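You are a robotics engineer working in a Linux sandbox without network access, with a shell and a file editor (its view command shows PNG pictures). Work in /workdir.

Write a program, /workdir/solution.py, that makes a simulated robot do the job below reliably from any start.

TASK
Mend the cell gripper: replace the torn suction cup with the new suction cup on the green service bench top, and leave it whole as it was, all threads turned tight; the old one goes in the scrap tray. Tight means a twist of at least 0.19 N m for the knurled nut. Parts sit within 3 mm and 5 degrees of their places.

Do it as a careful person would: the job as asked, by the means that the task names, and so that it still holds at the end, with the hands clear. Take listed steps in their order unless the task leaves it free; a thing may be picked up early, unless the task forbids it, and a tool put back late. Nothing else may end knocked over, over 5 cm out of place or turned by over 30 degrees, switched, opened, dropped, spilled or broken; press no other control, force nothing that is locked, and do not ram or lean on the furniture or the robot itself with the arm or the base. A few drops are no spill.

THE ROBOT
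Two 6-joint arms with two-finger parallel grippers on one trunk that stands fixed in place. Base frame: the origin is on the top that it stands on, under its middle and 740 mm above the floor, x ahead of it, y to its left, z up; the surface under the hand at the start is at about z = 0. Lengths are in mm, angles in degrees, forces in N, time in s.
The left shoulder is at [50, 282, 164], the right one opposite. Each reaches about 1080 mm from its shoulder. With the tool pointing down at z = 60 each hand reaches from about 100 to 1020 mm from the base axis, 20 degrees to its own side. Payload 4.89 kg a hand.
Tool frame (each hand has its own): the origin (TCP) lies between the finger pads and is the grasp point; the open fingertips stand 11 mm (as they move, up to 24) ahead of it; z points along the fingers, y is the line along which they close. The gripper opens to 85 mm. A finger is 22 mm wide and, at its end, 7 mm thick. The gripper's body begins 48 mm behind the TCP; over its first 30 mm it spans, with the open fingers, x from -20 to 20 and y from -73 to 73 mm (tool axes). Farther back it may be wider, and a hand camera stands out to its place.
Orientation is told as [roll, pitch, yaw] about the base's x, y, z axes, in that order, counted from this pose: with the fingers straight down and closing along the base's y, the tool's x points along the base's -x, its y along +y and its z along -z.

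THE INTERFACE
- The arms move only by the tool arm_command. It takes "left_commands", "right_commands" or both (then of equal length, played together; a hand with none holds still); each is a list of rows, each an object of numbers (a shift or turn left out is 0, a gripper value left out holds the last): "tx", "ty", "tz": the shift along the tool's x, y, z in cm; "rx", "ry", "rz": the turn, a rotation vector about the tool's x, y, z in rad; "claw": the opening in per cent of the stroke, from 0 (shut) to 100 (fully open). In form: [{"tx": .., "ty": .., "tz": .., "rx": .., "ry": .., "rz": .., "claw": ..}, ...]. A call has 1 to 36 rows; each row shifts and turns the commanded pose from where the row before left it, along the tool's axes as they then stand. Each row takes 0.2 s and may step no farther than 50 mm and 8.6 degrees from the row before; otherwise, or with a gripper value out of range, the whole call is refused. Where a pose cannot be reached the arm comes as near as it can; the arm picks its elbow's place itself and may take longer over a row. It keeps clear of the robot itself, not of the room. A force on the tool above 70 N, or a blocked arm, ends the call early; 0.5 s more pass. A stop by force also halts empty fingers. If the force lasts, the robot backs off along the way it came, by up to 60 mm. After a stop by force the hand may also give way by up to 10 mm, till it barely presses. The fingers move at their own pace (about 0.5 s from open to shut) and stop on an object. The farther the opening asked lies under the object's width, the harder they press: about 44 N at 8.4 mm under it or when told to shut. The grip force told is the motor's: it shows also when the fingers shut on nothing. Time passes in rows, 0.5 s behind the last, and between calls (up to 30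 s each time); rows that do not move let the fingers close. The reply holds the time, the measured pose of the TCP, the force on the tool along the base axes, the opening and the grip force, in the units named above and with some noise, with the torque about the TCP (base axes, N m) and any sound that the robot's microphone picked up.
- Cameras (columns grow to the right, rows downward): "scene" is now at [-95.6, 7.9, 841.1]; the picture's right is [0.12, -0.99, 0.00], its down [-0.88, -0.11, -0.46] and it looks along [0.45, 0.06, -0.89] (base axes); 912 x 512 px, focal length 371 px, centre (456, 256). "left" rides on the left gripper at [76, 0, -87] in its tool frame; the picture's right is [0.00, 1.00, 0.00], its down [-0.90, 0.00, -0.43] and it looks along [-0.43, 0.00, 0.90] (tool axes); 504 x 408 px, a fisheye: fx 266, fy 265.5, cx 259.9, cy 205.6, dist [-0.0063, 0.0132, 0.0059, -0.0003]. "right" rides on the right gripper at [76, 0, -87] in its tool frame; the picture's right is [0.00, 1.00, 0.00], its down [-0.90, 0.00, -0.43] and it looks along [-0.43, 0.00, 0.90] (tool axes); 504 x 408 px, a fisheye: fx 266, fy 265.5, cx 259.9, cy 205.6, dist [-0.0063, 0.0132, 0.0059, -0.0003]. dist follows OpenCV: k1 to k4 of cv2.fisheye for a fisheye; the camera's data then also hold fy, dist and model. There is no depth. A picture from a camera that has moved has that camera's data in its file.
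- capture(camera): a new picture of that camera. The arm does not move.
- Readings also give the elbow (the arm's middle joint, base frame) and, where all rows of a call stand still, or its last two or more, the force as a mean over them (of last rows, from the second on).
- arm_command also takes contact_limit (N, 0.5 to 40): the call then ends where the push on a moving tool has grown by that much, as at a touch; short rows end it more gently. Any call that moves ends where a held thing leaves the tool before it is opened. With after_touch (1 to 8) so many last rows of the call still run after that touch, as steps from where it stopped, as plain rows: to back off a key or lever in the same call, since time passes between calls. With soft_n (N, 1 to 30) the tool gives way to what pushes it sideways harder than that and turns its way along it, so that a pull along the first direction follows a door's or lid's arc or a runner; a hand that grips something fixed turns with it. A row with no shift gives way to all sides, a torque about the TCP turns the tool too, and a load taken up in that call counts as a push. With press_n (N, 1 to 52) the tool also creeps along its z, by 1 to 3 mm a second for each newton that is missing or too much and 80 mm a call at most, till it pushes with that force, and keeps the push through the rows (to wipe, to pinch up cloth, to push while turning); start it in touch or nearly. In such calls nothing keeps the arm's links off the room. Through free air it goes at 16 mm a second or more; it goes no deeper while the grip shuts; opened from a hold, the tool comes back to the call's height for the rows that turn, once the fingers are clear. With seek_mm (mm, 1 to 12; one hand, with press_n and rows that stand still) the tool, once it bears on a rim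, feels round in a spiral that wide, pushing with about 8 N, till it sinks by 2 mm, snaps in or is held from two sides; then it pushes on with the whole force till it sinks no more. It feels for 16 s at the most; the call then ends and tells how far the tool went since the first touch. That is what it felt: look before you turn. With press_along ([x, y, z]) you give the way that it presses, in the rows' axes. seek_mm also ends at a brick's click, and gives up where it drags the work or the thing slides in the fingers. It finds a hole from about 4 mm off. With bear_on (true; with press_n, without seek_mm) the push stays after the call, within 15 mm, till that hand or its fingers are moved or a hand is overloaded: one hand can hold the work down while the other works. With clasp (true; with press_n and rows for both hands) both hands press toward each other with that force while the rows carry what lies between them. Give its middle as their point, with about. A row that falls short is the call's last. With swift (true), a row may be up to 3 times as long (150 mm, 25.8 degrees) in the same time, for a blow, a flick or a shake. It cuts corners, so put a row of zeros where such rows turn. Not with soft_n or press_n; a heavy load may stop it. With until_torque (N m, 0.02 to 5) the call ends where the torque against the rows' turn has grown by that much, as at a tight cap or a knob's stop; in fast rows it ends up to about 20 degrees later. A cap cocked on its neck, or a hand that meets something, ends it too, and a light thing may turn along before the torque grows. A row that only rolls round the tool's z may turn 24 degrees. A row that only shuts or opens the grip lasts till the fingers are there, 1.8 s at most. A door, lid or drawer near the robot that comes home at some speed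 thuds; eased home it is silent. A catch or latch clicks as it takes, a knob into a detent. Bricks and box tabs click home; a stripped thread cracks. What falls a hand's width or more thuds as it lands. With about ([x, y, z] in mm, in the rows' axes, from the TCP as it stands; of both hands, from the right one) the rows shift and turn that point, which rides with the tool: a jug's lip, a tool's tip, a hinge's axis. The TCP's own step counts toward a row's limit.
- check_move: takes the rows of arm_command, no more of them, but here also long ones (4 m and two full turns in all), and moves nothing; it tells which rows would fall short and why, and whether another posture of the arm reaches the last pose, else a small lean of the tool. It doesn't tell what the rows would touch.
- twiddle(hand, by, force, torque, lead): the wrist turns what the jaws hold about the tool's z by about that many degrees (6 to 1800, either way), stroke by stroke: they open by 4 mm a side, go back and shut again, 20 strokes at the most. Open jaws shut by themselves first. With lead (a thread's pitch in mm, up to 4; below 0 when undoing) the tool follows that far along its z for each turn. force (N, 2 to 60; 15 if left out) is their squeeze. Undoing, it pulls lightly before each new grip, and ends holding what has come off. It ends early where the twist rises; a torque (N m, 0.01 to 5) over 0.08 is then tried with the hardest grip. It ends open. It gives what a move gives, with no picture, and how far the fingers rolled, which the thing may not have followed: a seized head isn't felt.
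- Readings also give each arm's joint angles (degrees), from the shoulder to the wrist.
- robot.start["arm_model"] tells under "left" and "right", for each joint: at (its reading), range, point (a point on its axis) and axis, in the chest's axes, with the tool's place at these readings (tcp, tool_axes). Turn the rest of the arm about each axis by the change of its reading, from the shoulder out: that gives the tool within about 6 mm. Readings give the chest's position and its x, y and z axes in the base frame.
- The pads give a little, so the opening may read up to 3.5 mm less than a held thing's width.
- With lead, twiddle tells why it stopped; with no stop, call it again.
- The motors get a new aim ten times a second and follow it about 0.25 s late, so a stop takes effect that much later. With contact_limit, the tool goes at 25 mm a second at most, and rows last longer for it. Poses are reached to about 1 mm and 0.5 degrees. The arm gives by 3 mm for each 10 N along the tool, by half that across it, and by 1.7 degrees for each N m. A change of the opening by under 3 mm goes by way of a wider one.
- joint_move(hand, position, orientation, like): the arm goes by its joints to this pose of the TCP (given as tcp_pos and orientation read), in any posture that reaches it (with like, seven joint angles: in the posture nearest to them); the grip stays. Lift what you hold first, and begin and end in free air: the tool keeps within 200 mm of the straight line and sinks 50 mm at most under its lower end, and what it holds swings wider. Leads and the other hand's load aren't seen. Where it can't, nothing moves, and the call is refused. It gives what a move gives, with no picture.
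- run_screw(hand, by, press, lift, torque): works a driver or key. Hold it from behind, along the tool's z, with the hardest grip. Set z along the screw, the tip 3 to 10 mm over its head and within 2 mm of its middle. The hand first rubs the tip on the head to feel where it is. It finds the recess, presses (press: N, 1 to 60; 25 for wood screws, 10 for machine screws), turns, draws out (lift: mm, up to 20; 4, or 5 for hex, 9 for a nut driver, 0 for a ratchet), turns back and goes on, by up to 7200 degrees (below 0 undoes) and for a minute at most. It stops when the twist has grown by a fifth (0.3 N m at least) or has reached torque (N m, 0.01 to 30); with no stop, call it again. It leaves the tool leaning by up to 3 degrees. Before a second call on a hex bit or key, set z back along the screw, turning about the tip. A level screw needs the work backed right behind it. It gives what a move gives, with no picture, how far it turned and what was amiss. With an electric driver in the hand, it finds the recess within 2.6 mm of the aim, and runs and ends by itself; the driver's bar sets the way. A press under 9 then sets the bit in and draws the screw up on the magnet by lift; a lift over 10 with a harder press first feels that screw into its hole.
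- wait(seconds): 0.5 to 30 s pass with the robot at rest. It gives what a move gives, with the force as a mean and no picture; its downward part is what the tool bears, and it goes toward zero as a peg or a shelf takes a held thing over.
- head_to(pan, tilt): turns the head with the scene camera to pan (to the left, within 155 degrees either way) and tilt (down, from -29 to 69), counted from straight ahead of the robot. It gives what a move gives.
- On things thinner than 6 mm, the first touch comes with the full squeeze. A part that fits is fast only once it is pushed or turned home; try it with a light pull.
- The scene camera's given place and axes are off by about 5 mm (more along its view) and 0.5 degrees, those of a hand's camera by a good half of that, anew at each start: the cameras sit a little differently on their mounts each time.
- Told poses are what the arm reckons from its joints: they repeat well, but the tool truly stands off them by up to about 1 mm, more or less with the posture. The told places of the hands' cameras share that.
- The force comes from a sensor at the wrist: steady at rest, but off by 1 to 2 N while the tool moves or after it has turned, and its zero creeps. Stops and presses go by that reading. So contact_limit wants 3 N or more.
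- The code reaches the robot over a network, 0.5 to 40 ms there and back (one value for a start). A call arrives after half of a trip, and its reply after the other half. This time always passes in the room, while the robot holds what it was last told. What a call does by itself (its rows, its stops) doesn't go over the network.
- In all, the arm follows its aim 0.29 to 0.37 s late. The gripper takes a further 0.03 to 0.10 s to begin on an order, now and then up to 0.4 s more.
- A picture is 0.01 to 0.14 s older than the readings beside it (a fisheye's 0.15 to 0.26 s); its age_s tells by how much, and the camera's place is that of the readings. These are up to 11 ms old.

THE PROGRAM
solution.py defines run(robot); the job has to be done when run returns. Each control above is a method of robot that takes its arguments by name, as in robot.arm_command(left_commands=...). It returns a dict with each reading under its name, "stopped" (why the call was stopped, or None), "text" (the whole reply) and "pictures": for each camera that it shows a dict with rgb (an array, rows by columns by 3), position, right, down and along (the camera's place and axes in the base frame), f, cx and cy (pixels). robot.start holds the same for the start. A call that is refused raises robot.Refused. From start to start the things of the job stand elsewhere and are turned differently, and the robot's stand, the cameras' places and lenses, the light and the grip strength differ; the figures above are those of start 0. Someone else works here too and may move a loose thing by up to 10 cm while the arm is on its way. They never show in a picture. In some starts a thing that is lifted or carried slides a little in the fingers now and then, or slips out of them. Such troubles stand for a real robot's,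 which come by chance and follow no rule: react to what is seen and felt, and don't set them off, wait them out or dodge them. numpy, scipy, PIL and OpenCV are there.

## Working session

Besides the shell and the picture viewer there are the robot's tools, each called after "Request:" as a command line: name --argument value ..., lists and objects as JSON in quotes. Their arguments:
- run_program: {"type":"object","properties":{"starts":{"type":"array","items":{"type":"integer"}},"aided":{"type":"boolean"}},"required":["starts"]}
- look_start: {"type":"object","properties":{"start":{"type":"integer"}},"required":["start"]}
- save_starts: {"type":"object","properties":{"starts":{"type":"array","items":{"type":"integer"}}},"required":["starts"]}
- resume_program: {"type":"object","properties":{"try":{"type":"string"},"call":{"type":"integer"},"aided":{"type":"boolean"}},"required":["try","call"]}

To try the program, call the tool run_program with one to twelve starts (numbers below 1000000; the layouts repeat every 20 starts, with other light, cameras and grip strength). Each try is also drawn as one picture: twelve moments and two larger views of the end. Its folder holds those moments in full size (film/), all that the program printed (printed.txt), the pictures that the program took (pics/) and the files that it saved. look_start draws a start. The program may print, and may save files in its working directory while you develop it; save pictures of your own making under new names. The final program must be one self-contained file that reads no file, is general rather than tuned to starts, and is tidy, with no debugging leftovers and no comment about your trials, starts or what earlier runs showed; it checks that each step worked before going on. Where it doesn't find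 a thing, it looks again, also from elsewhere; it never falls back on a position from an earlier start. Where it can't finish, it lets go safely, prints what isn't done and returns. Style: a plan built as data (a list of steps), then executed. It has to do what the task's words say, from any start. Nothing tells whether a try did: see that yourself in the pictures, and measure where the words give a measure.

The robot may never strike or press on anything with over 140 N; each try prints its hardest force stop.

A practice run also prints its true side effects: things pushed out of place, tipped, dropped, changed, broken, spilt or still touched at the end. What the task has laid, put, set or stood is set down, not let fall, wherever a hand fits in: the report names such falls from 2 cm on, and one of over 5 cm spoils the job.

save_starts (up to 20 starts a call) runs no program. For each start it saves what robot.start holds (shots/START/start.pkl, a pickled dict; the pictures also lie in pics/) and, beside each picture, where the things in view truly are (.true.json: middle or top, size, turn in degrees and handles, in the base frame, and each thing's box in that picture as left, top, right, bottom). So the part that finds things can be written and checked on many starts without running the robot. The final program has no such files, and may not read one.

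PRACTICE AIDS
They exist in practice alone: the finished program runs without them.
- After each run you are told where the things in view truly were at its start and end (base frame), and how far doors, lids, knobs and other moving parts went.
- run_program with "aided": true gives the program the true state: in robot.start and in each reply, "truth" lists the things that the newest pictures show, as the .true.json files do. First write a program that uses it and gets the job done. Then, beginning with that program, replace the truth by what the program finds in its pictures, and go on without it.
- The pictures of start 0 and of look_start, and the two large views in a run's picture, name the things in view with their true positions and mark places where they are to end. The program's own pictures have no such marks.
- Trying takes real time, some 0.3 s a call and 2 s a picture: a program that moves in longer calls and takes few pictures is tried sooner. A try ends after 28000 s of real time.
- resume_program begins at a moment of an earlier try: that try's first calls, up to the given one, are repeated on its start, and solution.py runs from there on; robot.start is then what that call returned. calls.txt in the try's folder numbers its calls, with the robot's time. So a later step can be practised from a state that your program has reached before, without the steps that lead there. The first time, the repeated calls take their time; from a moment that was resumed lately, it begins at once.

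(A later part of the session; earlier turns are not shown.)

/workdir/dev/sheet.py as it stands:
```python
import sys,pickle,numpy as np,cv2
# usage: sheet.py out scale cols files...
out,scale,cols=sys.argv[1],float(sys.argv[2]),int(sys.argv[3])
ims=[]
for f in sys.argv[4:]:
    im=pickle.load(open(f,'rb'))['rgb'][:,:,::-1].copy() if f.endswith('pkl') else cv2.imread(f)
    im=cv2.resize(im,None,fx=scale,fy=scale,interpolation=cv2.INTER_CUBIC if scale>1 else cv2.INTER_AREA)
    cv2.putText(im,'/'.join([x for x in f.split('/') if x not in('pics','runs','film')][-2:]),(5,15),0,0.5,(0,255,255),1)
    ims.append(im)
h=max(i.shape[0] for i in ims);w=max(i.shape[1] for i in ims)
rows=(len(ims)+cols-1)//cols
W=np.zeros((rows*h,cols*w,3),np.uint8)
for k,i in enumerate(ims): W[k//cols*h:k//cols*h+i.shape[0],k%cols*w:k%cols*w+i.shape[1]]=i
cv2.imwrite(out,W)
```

View /tmp/a.png

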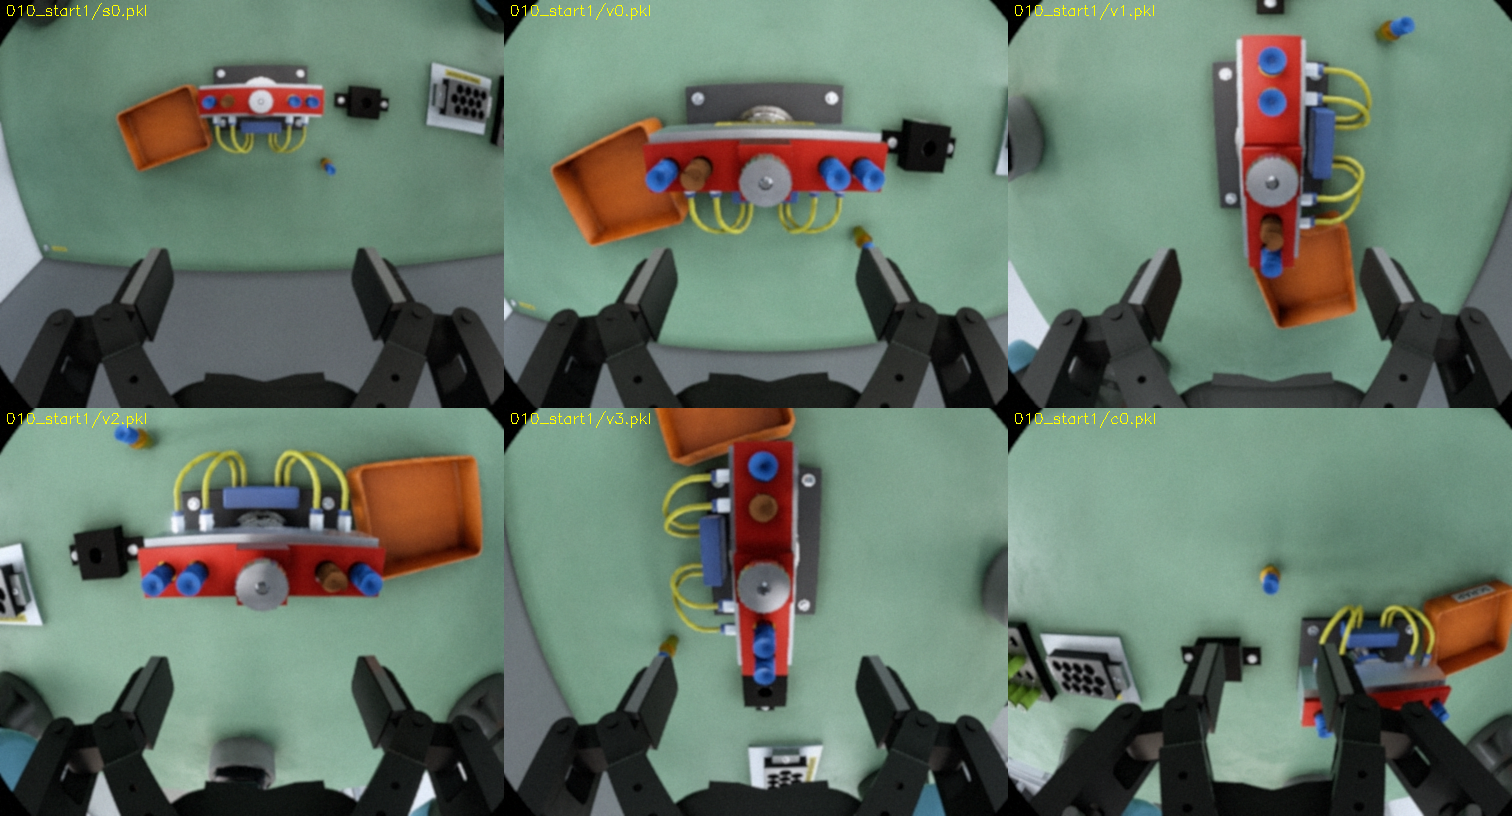

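View /workdir/start0/pics/000_scene.png

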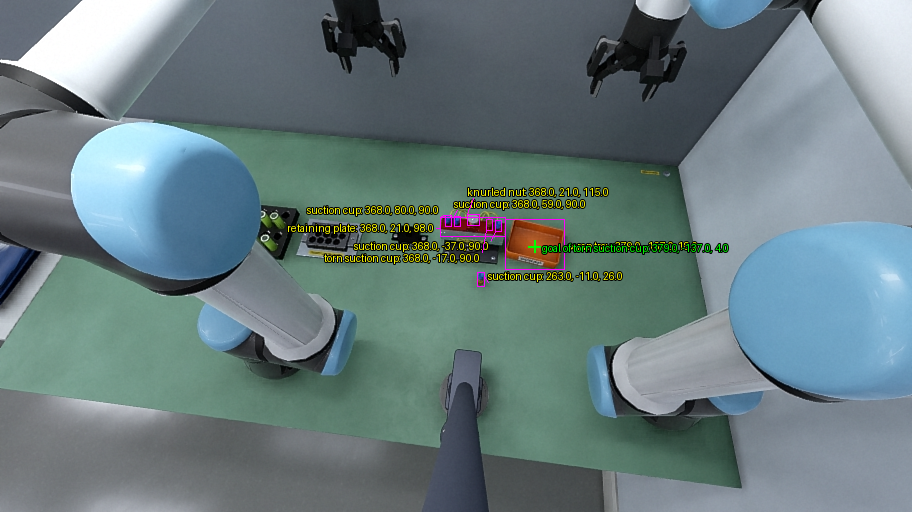

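```bash
cd /workdir; python3 dev/sheet.py /tmp/a.png 0.8 4 runs/006_start0/{a,c,e,f,h,j,k,m,p}.pkl runs/010_start1/{c1,c3,c5}.pkl; for s in 4 15 12 13; do echo == $s; grep -E "NEW c[3-7]|heard|left the" runs/010_start$s/printed.txt | cut -c1-220; done; tail -22 runs/010_start4/calls.txt | cut -c1-150
```

```text
== 4
   NEW c3 [(array([ -0.4,   0.3, -27.2]), [282.0, 74.0, 26.0], 0, 28.0)] [[326.0, -102.0, 18.0]]
   NEW c4 [(array([  0.2,   0.5, -27.4]), [282.0, 74.0, 157.0], 0, 28.0)] [[326.0, -102.0, 18.0]]
   NEW c5 [(array([  0.1,  -1.2, -27.8]), [368.0, -18.0, 157.0], 0, 117.0)] [[326.0, -102.0, 18.0]]
      ['heard: thud']
   NEW c6 [(array([  -1.9,   -1.4, -158.8]), [280.0, 73.0, 26.0], 0, 32.0)] [[326.0, -102.0, 18.0]]
      ['stopped in row 1 (right hand): the held thing left the tool; the commanded pose is now the measured one']
   NEW c7 [(array([  -1.9,   -1.4, -158.7]), [280.0, 73.0, 26.0], 0, 32.0)] [[326.0, -102.0, 18.0]]
== 15
   NEW c3 [(array([  0.3,  -0.3, -27.9]), [165.0, -39.0, 26.0], 1, -149.0)] [[253.0, -129.0, 18.0]]
   NEW c4 [(array([  0.3,  -0.3, -28.1]), [165.0, -39.0, 149.0], 1, -149.0)] [[253.0, -129.0, 18.0]]
      ['the right forearm leant on something, up to 20 N', 'heard: thud', 'stops so far: 1']
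   NEW c5 [(array([ -81.5,  -17.2, -160.2]), [186.0, -35.0, 26.0], 0, -57.0)] [[253.0, -129.0, 18.0]]
      ['stops so far: 1', 'stopped in row 1 (right hand): the held thing left the tool; the commanded pose is now the measured one']
   NEW c6 [(array([  17.4,   -8. , -157.7]), [186.0, -35.0, 26.0], 0, -57.0)] [[253.0, -129.0, 18.0]]
   NEW c7 [(array([ 17. ,  -7.8, -44.1]), [186.0, -35.0, 26.0], 0, -57.0)] [[253.0, -129.0, 18.0]]
== 12
   NEW c3 [(array([  0.5,  -0.6, -27.2]), [369.0, 39.0, 26.0], 0, 92.0)] [[268.0, -219.0, 18.0]]
   NEW c4 [(array([  0.4,  -0.5, -26.8]), [369.0, 39.0, 158.0], 0, 92.0)] [[268.0, -219.0, 18.0]]
   NEW c5 [(array([ -0.2,  -0.3, -27. ]), [268.0, -68.0, 157.0], 0, 2.0)] [[268.0, -219.0, 18.0]]
   NEW c6 [(array([ -0.2,  -0.2, -27.1]), [368.0, 39.0, 157.0], 0, 104.0)] [[268.0, -219.0, 18.0]]
   NEW c7 [(array([  0.3,  -0.7, -27. ]), [369.0, 39.0, 43.0], 0, 104.0)] [[268.0, -219.0, 18.0]]
== 13
   NEW c3 [(array([ -0.4,   0.5, -26.7]), [344.0, 166.0, 27.0], 5, 139.0)] [[368.0, -219.0, 18.0]]
   NEW c4 [(array([ -0.4,   0.3, -26.7]), [344.0, 166.0, 158.0], 5, 139.0)] []
   NEW c5 [(array([ -0.2,   0.4, -26.9]), [368.0, -67.0, 158.0], 5, -85.0)] [[368.0, -219.0, 18.0]]
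   NEW c6 [(array([ -1.3,   0.8, -26.2]), [343.0, 167.0, 159.0], 5, 139.0)] []
   NEW c7 [(array([ -1.3,   1. , -26.3]), [343.0, 167.0, 44.0], 5, 139.0)] [[368.0, -219.0, 18.0]]
27 26.9 s wait
28 26.9 s capture
29 28.6 s arm_command
30 29.6 s wait
31 29.6 s capture
32 30.7 s arm_command
33 31.8 s wait
34 31.8 s capture
35 33.3 s arm_command
36 34.3 s wait
37 34.3 s capture
38 35.8 s arm_command
39 37.2 s arm_command
40 38.3 s wait
41 38.3 s capture
42 39.8 s arm_command
43 41.2 s arm_command
44 42.3 s wait
45 42.3 s capture
46 43.0 s arm_command
47 44.0 s wait
48 44.0 s capture
```

View /tmp/a.png

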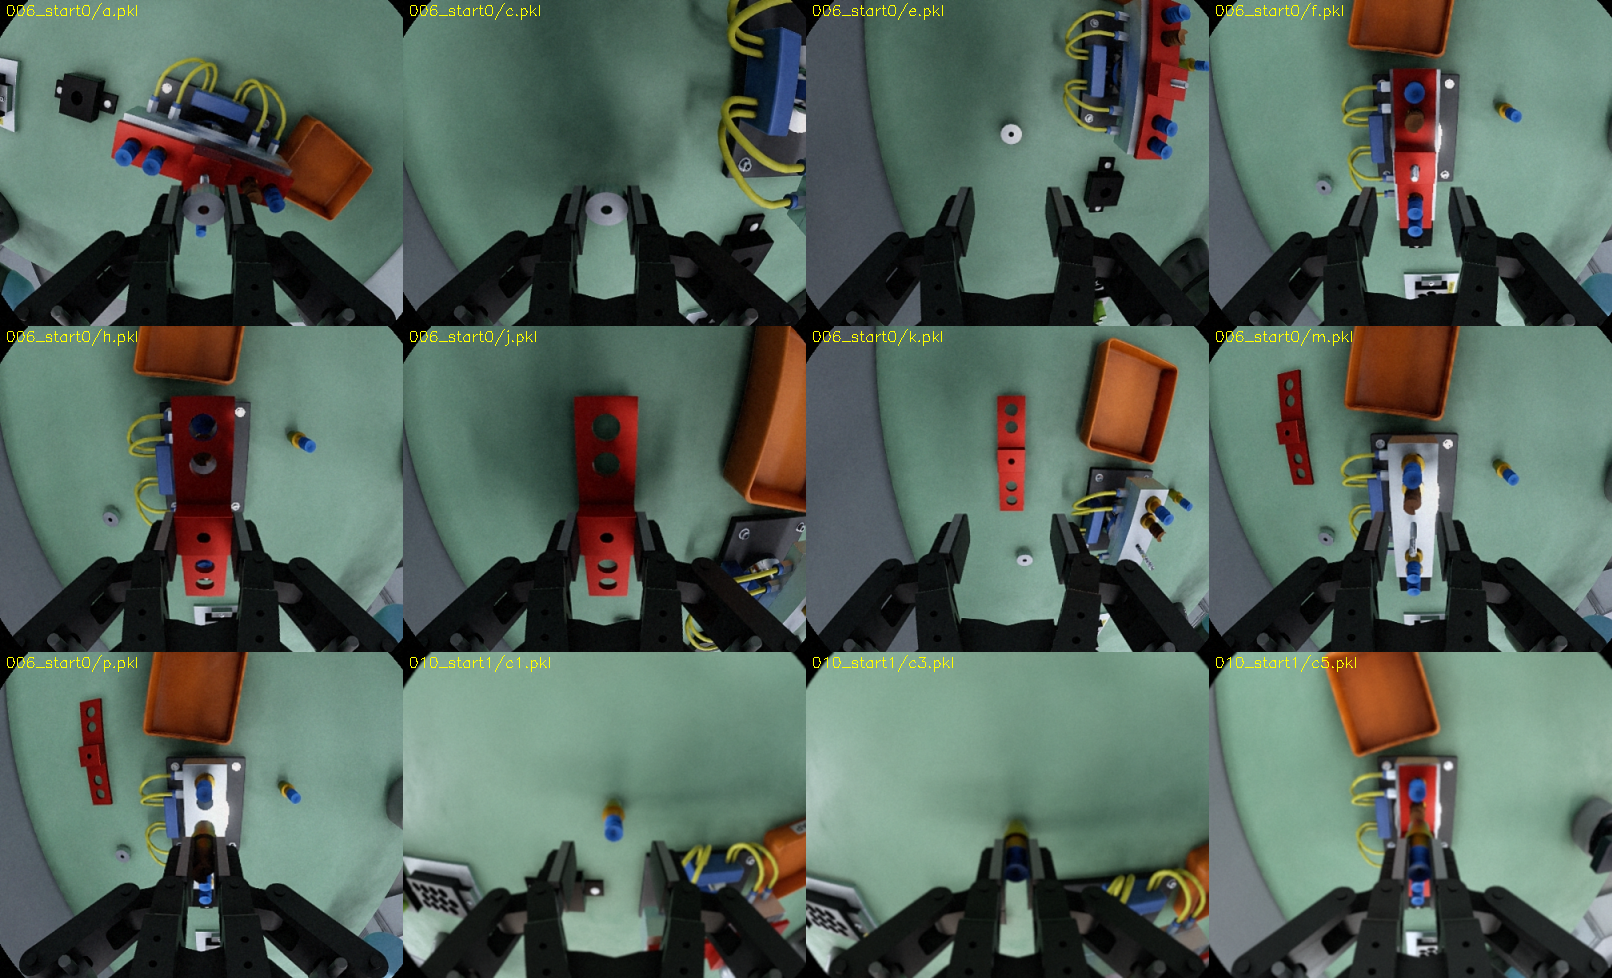

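```bash
cd /workdir; cat > dev/crop.py <<'E'
import sys,pickle,numpy as np,cv2
# crop.py out x0 y0 x1 y1 scale cols gain files
out=sys.argv[1]; x0,y0,x1,y1=map(int,sys.argv[2:6]); sc=float(sys.argv[6]); cols=int(sys.argv[7]); g=float(sys.argv[8])
ims=[]
for f in sys.argv[9:]:
    im=pickle.load(open(f,'rb'))['rgb'][:,:,::-1] if f.endswith('pkl') else cv2.imread(f)
    im=(255*(im[y0:y1,x0:x1]/255.)**g).astype(np.uint8)
    im=cv2.resize(im,None,fx=sc,fy=sc,interpolation=cv2.INTER_CUBIC)
    cv2.putText(im,'/'.join(f.split('/')[-2:])[4:],(5,15),0,0.45,(0,255,255),1); ims.append(im)
while len(ims)%cols: ims.append(ims[0]*0)
cv2.imwrite(out,np.vstack([np.hstack(ims[i:i+cols]) for i in range(0,len(ims),cols)]))
E
python3 dev/crop.py /tmp/a.png 225 185 295 300 3.5 6 0.7 runs/010_start{1,2,3,4,6,7}/c4.pkl runs/010_start{9,12,13,15,19}/c4.pkl runs/006_start0/c.pkl
python3 dev/crop.py /tmp/b.png 225 160 295 275 3.5 6 0.8 runs/010_start{1,2,3,4,6,7}/c1.pkl runs/010_start{9,12,13,15,16,19}/c1.pkl
```

```text
(no output)
```

View /tmp/a.png

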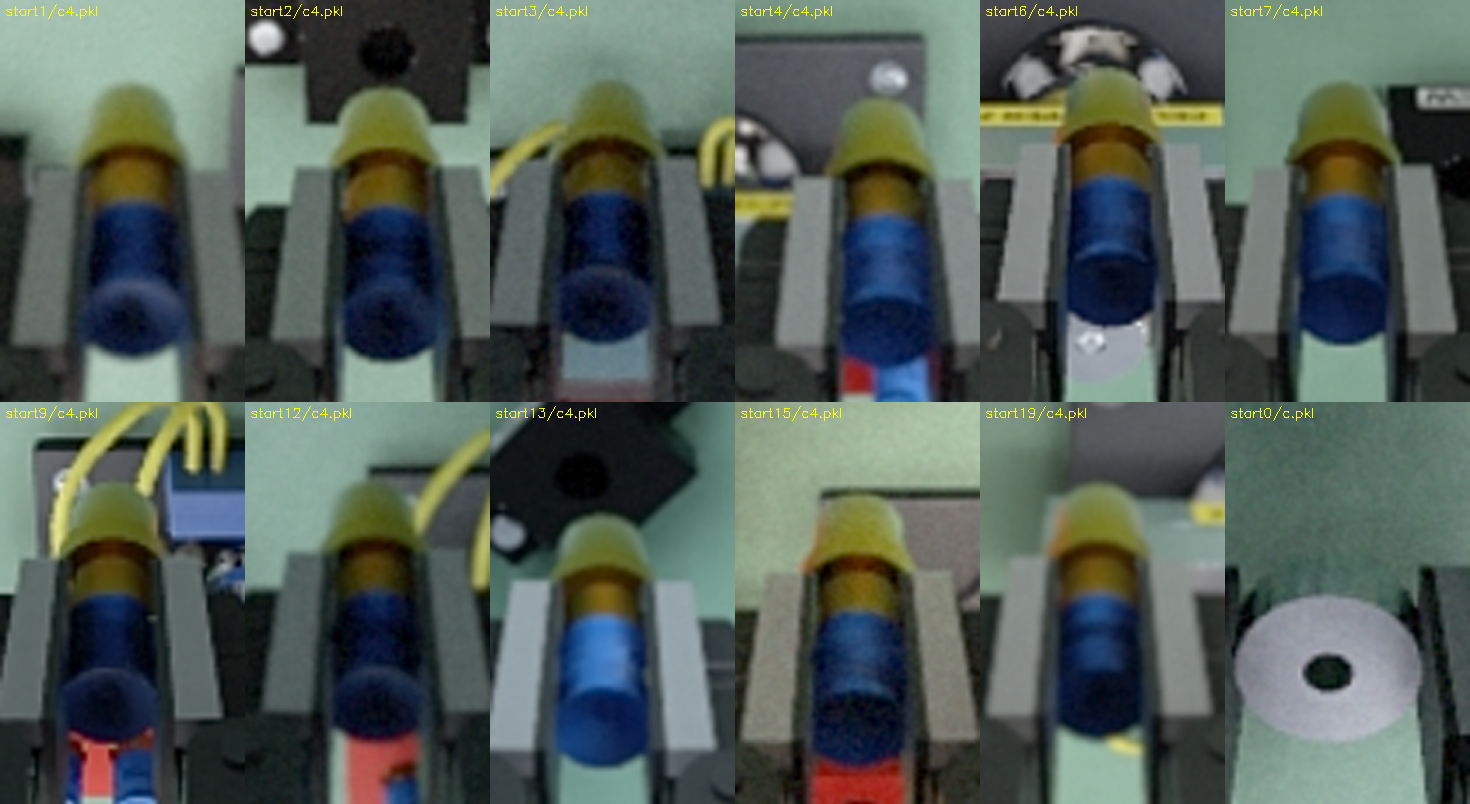

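View /tmp/b.png

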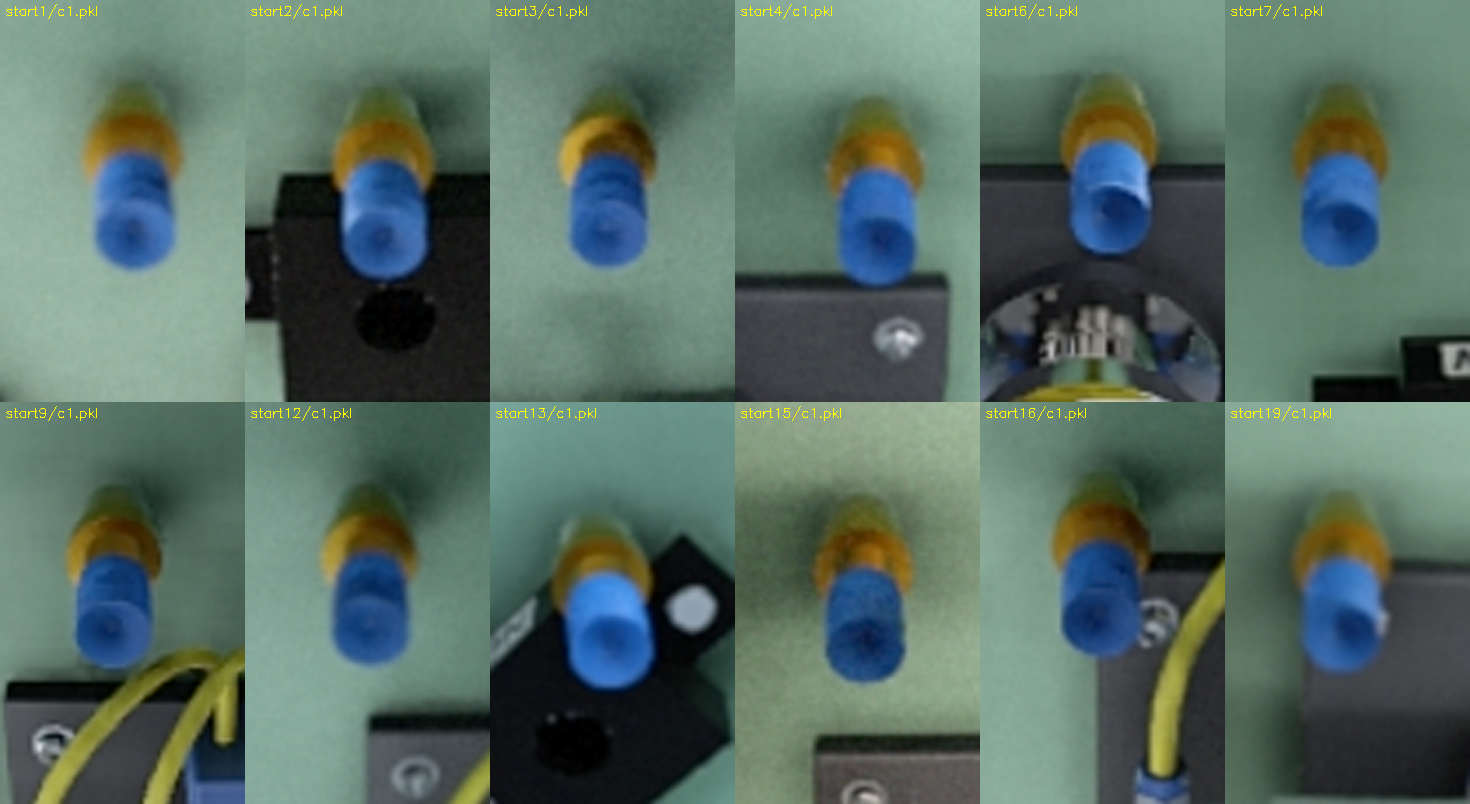

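```bash
cd /workdir; cat > /tmp/col.py <<'E'
import pickle,numpy as np,glob,cv2
np.set_printoptions(suppress=True,precision=2,linewidth=200)
def bal(rgb):
    f=rgb.astype(np.float32); r,g,b=f.transpose(2,0,1)
    m=(g>60)&(2*g>1.08*(r+b))&(g>0.9*np.maximum(r,b))
    med=np.median(f[m],0); return f*(np.array([125,165,140])/med),med
def proj(p,P):
    q=(P-np.array(p['position']))@np.array([p['right'],p['down'],p['along']]).T
    rr=np.hypot(q[:,0],q[:,1]); th=np.arctan2(rr,q[:,2]); k=p['dist']
    td=th*(1+k[0]*th**2+k[1]*th**4+k[2]*th**6+k[3]*th**8)
    return np.c_[p['cx']+p['f']*td*q[:,0]/rr,p['cy']+p['fy']*td*q[:,1]/rr]
def hsv(c):
    r,g,b=c.T; mx=c.max(1); mn=c.min(1)
    return np.c_[(np.degrees(np.arctan2(3**.5*(g-b),2*r-g-b))+60)%360-60,(mx-mn)/(mx+8),mx]
S={}
rng=np.random.default_rng(0)
for d in sorted(glob.glob('runs/010_*')):
  for v in ('s0','v0','v1','v2','v3'):
    p=pickle.load(open(f'{d}/{v}.pkl','rb')); im,med=bal(p['rgb'])
    if v=='s0':
        T={o['name']:o for o in p['truth']}; print(d,med,p['f'],p['fy'],p['cx'],p['cy'],p['right'],p['position'])
    C=np.array(T['knurled nut']['centre'])*[1,1,0]
    for n,c,s in (('red',C+[0,-22,93],(10,2)),('red',C+[0,71,93],(10,1)),('blue',C+[0,38,116],(3,3)),('brown',C+[0,-38,116],(3,3)),('steel',C+[0,7,123],(4,1)),('orange',np.array(T['scrap tray']['centre'])+[0,-15,0],(30,25)),('green',C+[-120,-60,0],(30,50)),('green',C+[160,0,0],(30,150))):
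        if n=='red' and v in('v1','v3'): continue
        P=c+np.c_[rng.uniform(-1,1,(60,2))*s,np.zeros(60)]
        uv=np.round(proj(p,P)).astype(int); uv=uv[(uv[:,0]>40)&(uv[:,0]<464)&(uv[:,1]>20)&(uv[:,1]<235)]
        S.setdefault(n,[]).append(hsv(im[uv[:,1],uv[:,0]]))
for n in S: print(n,*np.percentile(np.vstack(S[n]),[2,10,50,90,98],axis=0).T,sep='  ')
E
python3 /tmp/col.py; ls runs/010_start15/film
```

```text
runs/010_start1 [ 99. 131. 113.] 266.0 265.5 259.9 205.6 [-0.  1.  0.] [301.5 -29.6 417. ]
runs/010_start12 [ 93. 130. 113.] 266.0 265.5 259.9 205.6 [-0.  1. -0.] [251.8 -29.3 416.8]
runs/010_start13 [ 85. 127. 116.] 266.0 265.5 259.9 205.6 [0. 1. 0.] [350.6 -29.6 417.1]
runs/010_start15 [126. 153. 120.] 266.0 265.5 259.9 205.6 [-0.  1. -0.] [250.6  21.  417.3]
runs/010_start16 [ 97. 133. 113.] 266.0 265.5 259.9 205.6 [-0.  1. -0.] [401.7 -78.4 416.2]
runs/010_start19 [113. 150. 126.] 266.0 265.5 259.9 205.6 [ 0.  1. -0.] [300.2  21.1 417.8]
runs/010_start2 [116. 153. 132.] 266.0 265.5 259.9 205.6 [-0.  1.  0.] [251.3 -29.9 417.3]
runs/010_start3 [102. 136. 120.] 266.0 265.5 259.9 205.6 [-0.  1.  0.] [301.6  21.6 417.3]
runs/010_start4 [106. 141. 121.] 266.0 265.5 259.9 205.6 [-0.  1.  0.] [351.3  21.3 417.2]
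runs/010_start6 [ 92. 125. 107.] 266.0 265.5 259.9 205.6 [-0.  1.  0.] [302.1  20.1 417.6]
runs/010_start7 [ 90. 123. 103.] 266.0 265.5 259.9 205.6 [-0.  1. -0.] [252.2  19.9 418. ]
runs/010_start9 [ 93. 126. 109.] 266.0 265.5 259.9 205.6 [0. 1. 0.] [401.8  20.  417.3]
red  [-15.49   0.14   2.57 216.68 237.  ]  [0.32 0.5  0.78 0.86 0.88]  [ 61.32  85.22 183.08 248.02 267.91]
blue  [-14.05 214.81 217.54 224.26 256.4 ]  [0.36 0.54 0.7  0.8  0.84]  [124.17 143.82 183.11 215.05 231.68]
brown  [ 3.84 17.63 23.01 25.45 26.92]  [0.57 0.6  0.64 0.71 0.83]  [ 47.96  63.57  95.72 137.93 163.98]
steel  [  2.16 183.78 213.42 235.57 249.22]  [0.01 0.03 0.05 0.08 0.1 ]  [109.78 140.97 175.79 282.22 303.76]
orange  [16.23 18.46 20.67 22.98 25.53]  [0.69 0.74 0.8  0.85 0.87]  [104.56 128.82 173.25 215.21 231.12]
green  [133.09 139.38 142.68 145.24 147.59]  [0.2  0.21 0.23 0.25 0.28]  [129.8  154.61 167.24 180.93 191.85]
00_0s.png
01_6s.png
02_11s.png
03_11s.png
04_16s.png
05_22s.png
06_27s.png
07_34s.png
08_39s.png
09_39s.png
10_44s.png
11_47s.png
```

View /workdir/runs/010_start15/film.png

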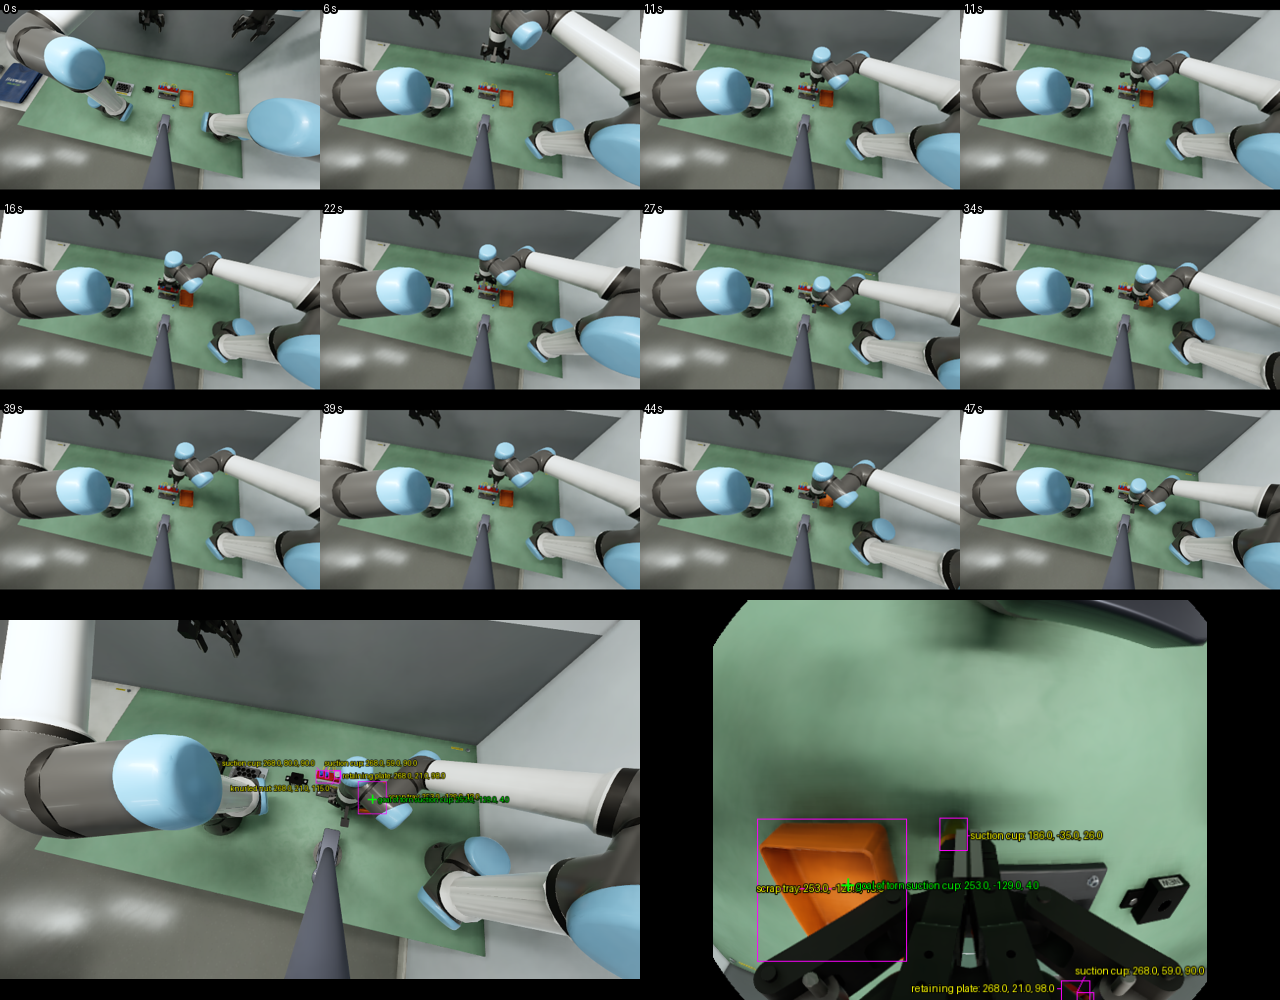

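```bash
mkdir -p /workdir/src; cd /workdir; cat > src/a_vision.py <<'E'
import cv2
import numpy as np
from scipy import ndimage
from scipy.optimize import least_squares
from scipy.spatial.transform import Rotation

# ---------------------------------------------------------------- geometry (mm, degrees)

X, Y, Z = np.eye(3)


def pose(place=(0, 0, 0), turn=(0, 0, 0)):
    """A 4x4 frame from a place and a rotation vector or matrix."""
    frame = np.eye(4)
    frame[:3, :3] = turn if np.ndim(turn) == 2 else Rotation.from_rotvec(turn, degrees=True).as_matrix()
    frame[:3, 3] = place
    return frame


def inverse(frame):
    return pose(-frame[:3, :3].T @ frame[:3, 3], frame[:3, :3].T)


def moved(frame, points):
    return np.asarray(points, float) @ frame[:3, :3].T + frame[:3, 3]


def raised(frame, height):
    return pose(height * Z) @ frame


def unit(vectors):
    return vectors / (np.linalg.norm(vectors, axis=-1, keepdims=True) + 1e-12)


def angle(a, b):
    return float(np.degrees(np.arccos(np.clip(unit(a) @ unit(b), -1, 1))))


def heading(vector):
    return float(np.degrees(np.arctan2(vector[1], vector[0])))


def bearing(degrees):
    return np.array([np.cos(np.radians(degrees)), np.sin(np.radians(degrees)), 0.0])


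class Box:
    """A coloured box in its part's frame."""

    def __init__(self, colour, xs, ys, zs):
        self.colour = colour
        self.low, self.high = np.array([xs, ys, zs], float).T

    def hit(self, eye, rays):
        """How far each ray runs before it meets the solid."""
        rays = np.where(np.abs(rays) < 1e-9, 1e-9, rays)
        a, b = (self.low - eye) / rays, (self.high - eye) / rays
        enter, leave = np.minimum(a, b).max(-1), np.maximum(a, b).min(-1)
        return np.where((enter < leave) & (enter > 0), enter, np.inf)

    def distance(self, points):
        beyond = np.maximum(self.low - points, points - self.high)
        return np.linalg.norm(np.maximum(beyond, 0), axis=-1) + np.minimum(beyond.max(-1), 0)

    def edges(self, eye):
        """Points on the solid's edges, and the way the edges run there."""
        points, tangents = [], []
        for axis in range(3):
            i, j = (axis + 1) % 3, (axis + 2) % 3
            count = int(np.clip((self.high - self.low)[axis] / 2.5, 1, 24))
            along = np.linspace(self.low[axis], self.high[axis], count + 2)[1:-1]
            for a in (self.low, self.high):
                for b in (self.low, self.high):
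                    line = np.empty((count, 3))
                    line[:, axis], line[:, i], line[:, j] = along, a[i], b[j]
                    points.append(line)
                    tangents.append(np.tile(np.eye(3)[axis], (count, 1)))
        return np.vstack(points), np.vstack(tangents)


class Rod:
    """A coloured cylinder along its part's z."""

    def __init__(self, colour, radius, zs, x=0.0):
        self.colour, self.radius, self.zs, self.centre = colour, radius, np.array(zs, float), x * X

    def hit(self, eye, rays):
        eye = eye - self.centre
        rays = np.where(np.abs(rays) < 1e-9, 1e-9, rays)
        a, b = (rays[:, :2] ** 2).sum(1), rays[:, :2] @ eye[:2]
        root = np.sqrt(np.maximum(b * b - a * (eye[:2] @ eye[:2] - self.radius ** 2), 0))
        caps = (self.zs[:, None] - eye[2]) / rays[:, 2]
        enter, leave = np.maximum((-b - root) / a, caps.min(0)), np.minimum((-b + root) / a, caps.max(0))
        return np.where((enter < leave) & (enter > 0), enter, np.inf)

    def distance(self, points):
        side = np.linalg.norm((points - self.centre)[..., :2], axis=-1) - self.radius
        end = np.maximum(self.zs[0] - points[..., 2], points[..., 2] - self.zs[1])
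        return np.hypot(np.maximum(side, 0), np.maximum(end, 0)) + np.minimum(np.maximum(side, end), 0)

    def edges(self, eye):
        spokes = np.array([bearing(a) for a in range(5, 360, 10)])
        points = [self.centre + self.radius * spokes + z * Z for z in self.zs]
        tangents = [np.cross(Z, spokes)] * 2
        toward = eye - self.centre
        reach = np.linalg.norm(toward[:2])
        if reach > 2 * self.radius:
            heights = np.linspace(*self.zs, int(np.ptp(self.zs) / 2.5) + 2)[1:-1, None]
            for side in (-1, 1):
                spoke = bearing(heading(toward) + side * np.degrees(np.arccos(self.radius / reach)))
                points.append(self.centre + self.radius * spoke + heights * Z)
                tangents.append(np.tile(Z, (len(heights), 1)))
        return np.vstack(points), np.vstack(tangents)


# ---------------------------------------------------------------- pictures

BENCH_COLOUR = np.array([125, 165, 140], np.float32)
HUES = {  # hue from, hue to, least saturation
    "red": (-18, 11, 0.42), "orange": (12, 30, 0.58), "brown": (11, 33, 0.42),
    "brass": (29, 85, 0.42), "green": (115, 170, 0.13), "blue": (200, 245, 0.42),
}


def likeness(colours, name):
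    """How well white-balanced colours match a named one, from 0 to 1."""
    r, g, b = np.moveaxis(colours, -1, 0)
    top = np.maximum(np.maximum(r, g), b)
    saturation = (top - np.minimum(np.minimum(r, g), b)) / (top + 8)

    def over(value, limit, width):
        return np.clip((value - limit) / width + 0.5, 0, 1)

    if name == "steel":
        return over(0.14, saturation, 0.1) * over(0.1, (2 * g - r - b) / (2 * top + 8), 0.1) * over(top, 70, 30)
    first, last, least = HUES[name]
    hue = (np.degrees(np.arctan2(3 ** 0.5 * (g - b), 2 * r - g - b)) + 60) % 360 - 60
    return over(hue, first, 6) * over(last, hue, 6) * over(saturation, least, least / 2) * over(top, 20, 12)


class View:
    """A picture, balanced on the bench's green, with the camera's pose."""

    def __init__(self, picture, mount=np.eye(4), tool=None, fingers=()):
        image = picture["rgb"].astype(np.float32)
        r, g, b = np.moveaxis(image, -1, 0)
        bench = (g > 50) & (2 * g > 1.12 * (r + b)) & (g > 0.9 * b) & (g > r) & (g < 1.7 * b)
        self.image = image * BENCH_COLOUR / np.median(image[bench], axis=0) if bench.mean() > 0.02 else image
        self.picture, self.tool, self.fingers = picture, tool, fingers
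        axes = np.array([picture["right"], picture["down"], picture["along"]], float).T
        self.told = pose(picture["position"], Rotation.from_matrix(axes).as_matrix())
        self.camera = self.told @ mount
        self.zoom = 1.0

    def pixels(self, rays):
        """Columns and rows of points given in the camera's frame."""
        lens = self.picture
        off_axis = np.hypot(rays[..., 0], rays[..., 1]) + 1e-9
        theta = np.arctan2(off_axis, rays[..., 2])
        if "dist" in lens:
            spread = theta * (1 + sum(k * theta ** (2 * n + 2) for n, k in enumerate(lens["dist"])))
        else:
            spread = np.tan(np.minimum(theta, 1.5))
        spread = spread * self.zoom / off_axis
        return (lens["cx"] + lens["f"] * spread * rays[..., 0],
                lens["cy"] + lens.get("fy", lens["f"]) * spread * rays[..., 1])

    def sample(self, rays):
        columns, rows = self.pixels(rays)
        return np.stack([ndimage.map_coordinates(self.image[..., k], [rows, columns], order=1)
                         for k in range(3)], axis=-1)

    def colours(self, points):
        return self.sample(moved(inverse(self.camera), points))

    def sees(self, points):
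        """Which points lie inside the picture and not behind the hand's own fingers."""
        rays = moved(inverse(self.camera), points)
        columns, rows = self.pixels(rays)
        height, width = self.image.shape[:2]
        seen = (columns > 6) & (columns < width - 7) & (rows > 6) & (rows < height - 7)
        if self.tool is not None:
            seen &= unit(rays)[..., 2] > 0.5
            eye = moved(inverse(self.tool), self.camera[:3, 3])
            rays = moved(inverse(self.tool), points) - eye
            for finger in self.fingers:
                seen &= finger.hit(eye, rays) > 1
        return seen


def first_hit(shape, eye, rays):
    """The colour and distance of the nearest solid along each ray."""
    depths = np.array([solid.hit(eye, rays) for solid in shape])
    names = np.array([solid.colour for solid in shape])[depths.argmin(0)]
    return np.where(np.isfinite(depths.min(0)), names, "air"), depths.min(0)


def outline(shape, frame, view):
    """Visible points on the colour borders of a shape, with tangents, outward steps of one pixel and colours."""
    eye = moved(inverse(frame), view.camera[:3, 3])
    solids = [solid for solid in shape if solid.colour != "plain"]
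    edges = [solid.edges(eye) for solid in solids]
    points, tangents = (np.vstack(column) for column in zip(*edges))
    names = np.repeat([solid.colour for solid in solids], [len(edge[0]) for edge in edges])
    rays = points - eye
    steps = unit(np.cross(tangents, rays)) * np.linalg.norm(rays, axis=1, keepdims=True) / view.picture["f"]
    (ahead, depth_ahead), (behind, depth_behind) = (first_hit(shape, eye, rays + s * steps) for s in (0.3, -0.3))
    steps[ahead == names] *= -1
    keep = ((ahead == names) != (behind == names)) & (np.minimum(depth_ahead, depth_behind) > 0.97)
    keep &= first_hit(shape, eye, rays - 2.0 * steps)[0] == names
    keep &= first_hit(shape, eye, rays + 2.0 * steps)[0] != names
    keep &= view.sees(moved(frame, points + 2 * steps)) & view.sees(moved(frame, points - 2 * steps))
    return points[keep], tangents[keep], steps[keep], names[keep]


def match(shape, frame, view, reach):
    """Looks up to reach pixels across the outline for the real border.

    Gives the matched model points, the planes through the camera that their borders lie in,
    and the number of points looked at.
    """
    points, tangents, steps, names = outline(shape, frame, view)
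    into_camera = inverse(view.camera) @ frame
    offsets = np.arange(-reach - 3, reach + 3.1, 0.5)
    strips = view.sample(moved(into_camera, points[:, None] + offsets[:, None] * steps[:, None]))
    inside = np.zeros(strips.shape[:2])
    for name in set(names):
        inside[names == name] = likeness(strips[names == name], name)
    drop = ndimage.correlate1d(inside, np.array([1, 1, 1, 1, 1, 0, -1, -1, -1, -1, -1]) / 5, axis=1)[:, 6:-6]
    best = (drop * (1 - 0.3 * (offsets[6:-6] / reach) ** 2)).argmax(1)
    rows = np.arange(len(points))
    found = drop[rows, best] > 0.45
    shift = offsets[best + 6]
    window = np.linspace(-2.5, 2.5, 11)
    for _ in range(2):
        strips = view.sample(moved(into_camera, points[:, None] + (shift[:, None] + window)[..., None] * steps[:, None]))
        inner, outer = strips[:, :2].mean(1), strips[:, -2:].mean(1)
        contrast = inner - outer
        share = np.einsum("nkc,nc->nk", strips - outer[:, None], contrast) / ((contrast ** 2).sum(1)[:, None] + 1e-6)
        shift = shift + (np.clip(share, -0.2, 1.2).mean(1) - 0.5) * 5.5
    borders = moved(into_camera, points + shift[:, None] * steps)
    planes = unit(np.cross(tangents @ into_camera[:3, :3].T, borders))
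    planes *= np.sign((planes * (steps @ into_camera[:3, :3].T)).sum(1))[:, None]
    return points[found], planes[found], len(points)


def misses(matches, frame, views, cameras):
    """By how many pixels each matched model point misses its border."""
    return np.concatenate([(unit(moved(inverse(camera) @ frame, points)) * planes).sum(1) * view.picture["f"]
                           for (points, planes, _), view, camera in zip(matches, views, cameras)])


def fit(shape, guess, views, slack, axes=np.eye(3), reaches=(8, 4, 2, 2), mount_slack=None):
    """Fits a shape's outline to the views.

    slack holds how far the guess may be off along and about the three axes. With mount_slack the
    camera's seat on the hand is fitted too. Gives the pose and the share of the outline that agrees.
    """
    slack = np.concatenate([slack, mount_slack or np.zeros(6)])
    free = slack > 0
    pivot = pose(guess[:3, 3], axes)
    seats = [view.camera for view in views]

    def state(values):
        change = np.zeros(12)
        change[free] = values * slack[free]
        seat = pose(change[6:9], change[9:])
        return pivot @ pose(change[:3], change[3:6]) @ inverse(pivot) @ guess, [camera @ seat for camera in seats]

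    def residuals(values):
        frame, cameras = state(values)
        miss = misses(matches, frame, views, cameras)
        return np.concatenate([np.sign(miss) * scale * np.sqrt(np.log1p((miss / scale) ** 2)), values])

    values, frame = np.zeros(free.sum()), guess
    for reach in reaches:
        matches = [match(shape, frame, view, reach) for view in views]
        scale = reach / 4
        values = least_squares(residuals, values, diff_step=None, max_nfev=12).x
        frame, cameras = state(values)
        for view, camera in zip(views, cameras):
            view.camera = camera
    agree = (np.abs(misses(matches, frame, views, cameras)) < 1).sum()
    return frame, agree / max(sum(count for _, _, count in matches), 12)
E
cat > dev/t_fix.py <<'E'
import pickle,glob,time,sys
exec(open('src/a_vision.py').read())
np.set_printoptions(suppress=True,precision=2,linewidth=200)
def tip(gap): return 11+np.sqrt(57.15**2-(gap/2-5.5)**2)-43.56
def fingers(gap):
    out=[Box('plain',(-25,25),(-75,75),(-80,-48))]
    for s in(-1,1):
        out+= [Box('plain',(-12,12),sorted((s*(gap/2-.5),s*(gap/2+14))),(tip(gap)-40,tip(gap)+1)),Box('plain',(-20,20),sorted((s*min(gap/2,12),s*75)),(-60,tip(gap)-35))]
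    return out
def load(f,mount=np.eye(4)):
    p=pickle.load(open(f,'rb')); R=Rotation.from_euler('xyz',p['rpy'],degrees=True).as_matrix()@np.diag([-1.,1,-1])
    return View(p,mount,pose(p['tcp'],R),fingers(float(p['gap'])))
def cup(col,x=0,z=0):
    return [Rod(c,r,(a+z,b+z),x) for c,r,a,b in(('brass',6.3,0,18),('brass',9,18,24),('brass',6,24,36),(col,6.5,36,52))]
SL=(-58.5,-38,38,58.5)
FIX=[Box('red',(-75,75),(-16,16),(88,93)),Box('red',(-16,16),(-16,16),(93,108)),Rod('plain',13,(113,122.9)),Rod('steel',13,(122.9,123))]+[s for x in SL for s in cup('blue' if x!=-38 else 'brown',x,64)[2:]]
if __name__=='__main__':
  M={}
  for d in sorted(glob.glob('runs/010_*')):
    vs=[load(f'{d}/{v}.pkl') for v in ('s0','v0','v1','v2','v3')]
    T={o['name']:o for o in vs[0].picture['truth']}; C=np.array(T['knurled nut']['centre'])*[1,1,0]
    t=time.time(); out=[]
    for z in (0.99,1.01,1.0):
        for v in vs: v.zoom=z; v.camera=v.told
        F,q=fit(FIX,pose(C+[2,-2,0],[0,0,91]),vs,(10,10,0,0,0,5),reaches=(12,8,4,2,2),mount_slack=(3,3,3,.5,.5,.5))
        ms=[match(FIX,F,v,2) for v in vs]; e=misses(ms,F,vs,[v.camera for v in vs]); out.append(np.mean(np.minimum(abs(e),1)))
    m=inverse(vs[0].told)@vs[0].camera; M[d]=(m,F)
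    print(d,F[:3,3]-C,round(heading(F[:3,0]),2),round(q,2),m[:3,3],Rotation.from_matrix(m[:3,:3]).as_rotvec(degrees=True),np.round(out,3).tolist(),round(time.time()-t,1))
  pickle.dump(M,open('/tmp/M.pkl','wb'))
E
python3 dev/t_fix.py
```

```text
runs/010_start1 [ 0.76 -0.53  0.  ] 90.12 0.84 [-1.    0.06  4.11] [-0.11 -0.04  0.16] [0.502, 0.493, 0.495] 1.3
runs/010_start12 [0.76 0.07 0.  ] 90.06 0.81 [-1.15  2.08 -1.22] [-0.06  0.13  0.09] [0.521, 0.498, 0.509] 1.3
runs/010_start13 [-0.52 -0.14  0.  ] 90.14 0.85 [ 1.39 -2.12 -0.57] [-0.    0.15 -0.16] [0.472, 0.456, 0.463] 1.2
runs/010_start15 [0.28 0.72 0.  ] 89.83 0.75 [-0.59 -0.18  1.98] [0.28 0.36 0.34] [0.503, 0.48, 0.492] 1.3
runs/010_start16 [0.71 0.43 0.  ] 90.08 0.83 [-0.99  3.05  1.51] [-0.29  0.12 -0.03] [0.476, 0.455, 0.463] 1.2
runs/010_start19 [-0.89 -0.18  0.  ] 90.04 0.85 [-0.24  0.79 -4.72] [-0.14  0.43  0.23] [0.511, 0.495, 0.503] 1.3
runs/010_start2 [-0.34 -0.91  0.  ] 90.07 0.85 [-1.62  0.34  2.43] [-0.11 -0.3   0.06] [0.457, 0.431, 0.439] 1.2
runs/010_start3 [0.18 0.55 0.  ] 90.23 0.83 [ 0.87  1.21 -0.57] [ 0.22  0.15 -0.12] [0.489, 0.47, 0.475] 1.2
runs/010_start4 [0.05 1.05 0.  ] 90.34 0.83 [-3.36 -1.38 -1.65] [ 0.29 -0.1   0.06] [0.491, 0.472, 0.48] 1.2
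runs/010_start6 [ 0.73 -0.4   0.  ] 89.98 0.88 [-0.48  2.44 -2.59] [-0.11 -0.17 -0.02] [0.409, 0.401, 0.4] 1.2
runs/010_start7 [ 0.21 -1.    0.  ] 89.8 0.87 [ 0.42 -1.36 -2.48] [-0.42  0.15  0.16] [0.447, 0.426, 0.432] 1.2
runs/010_start9 [ 0.12 -0.47  0.  ] 90.57 0.83 [ 1.13  0.37 -2.3 ] [-0.37  0.45 -0.19] [0.463, 0.443, 0.451] 1.2
```

```bash
cd /workdir; cat > dev/ov.py <<'E'
def overlay(shape,F,v,sc=4,reach=3,pad=12,size=None):
    pts,_,st,names=outline(shape,F,v)
    u,w=v.pixels(moved(inverse(v.camera)@F,pts))
    if len(u)==0: return np.zeros((50,50,3),np.uint8)
    x0,x1,y0,y1=max(int(u.min())-pad,0),int(u.max())+pad,max(int(w.min())-pad,0),int(w.max())+pad
    if size: sc=size/max(x1-x0,y1-y0)
    im=cv2.resize((255*np.clip(v.image[y0:y1,x0:x1,::-1]/255,0,1)**.8).astype(np.uint8),None,fx=sc,fy=sc,interpolation=cv2.INTER_CUBIC)
    for a,b in zip(u,w): cv2.circle(im,(int((a-x0+.5)*sc),int((b-y0+.5)*sc)),1,(0,255,255),-1)
    return im
def sheet(ims,cols,out):
    h=max(i.shape[0] for i in ims);w=max(i.shape[1] for i in ims);rows=-(-len(ims)//cols)
    W=np.zeros((rows*h,cols*w,3),np.uint8)
    for k,i in enumerate(ims): W[k//cols*h:k//cols*h+i.shape[0],k%cols*w:k%cols*w+i.shape[1]]=i
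    cv2.imwrite(out,W)
E
cat > /tmp/t.py <<'E'
__name__='x'
exec(open('dev/t_fix.py').read()); exec(open('dev/ov.py').read())
M=pickle.load(open('/tmp/M.pkl','rb'))
d='runs/010_start6'; m,F=M[d]
ims=[overlay(FIX,F,load(f'{d}/{v}.pkl',m),5) for v in('v0','v1','v2')]
ims[1]=np.rot90(ims[1]).copy()
sheet(ims,1,'/tmp/a.png')
E
python3 /tmp/t.py; python3 dev/sheet.py /tmp/b.png 1 3 runs/002_start0/{d,e,f,g,h,i}.pkl
```

```text
(no output)
```

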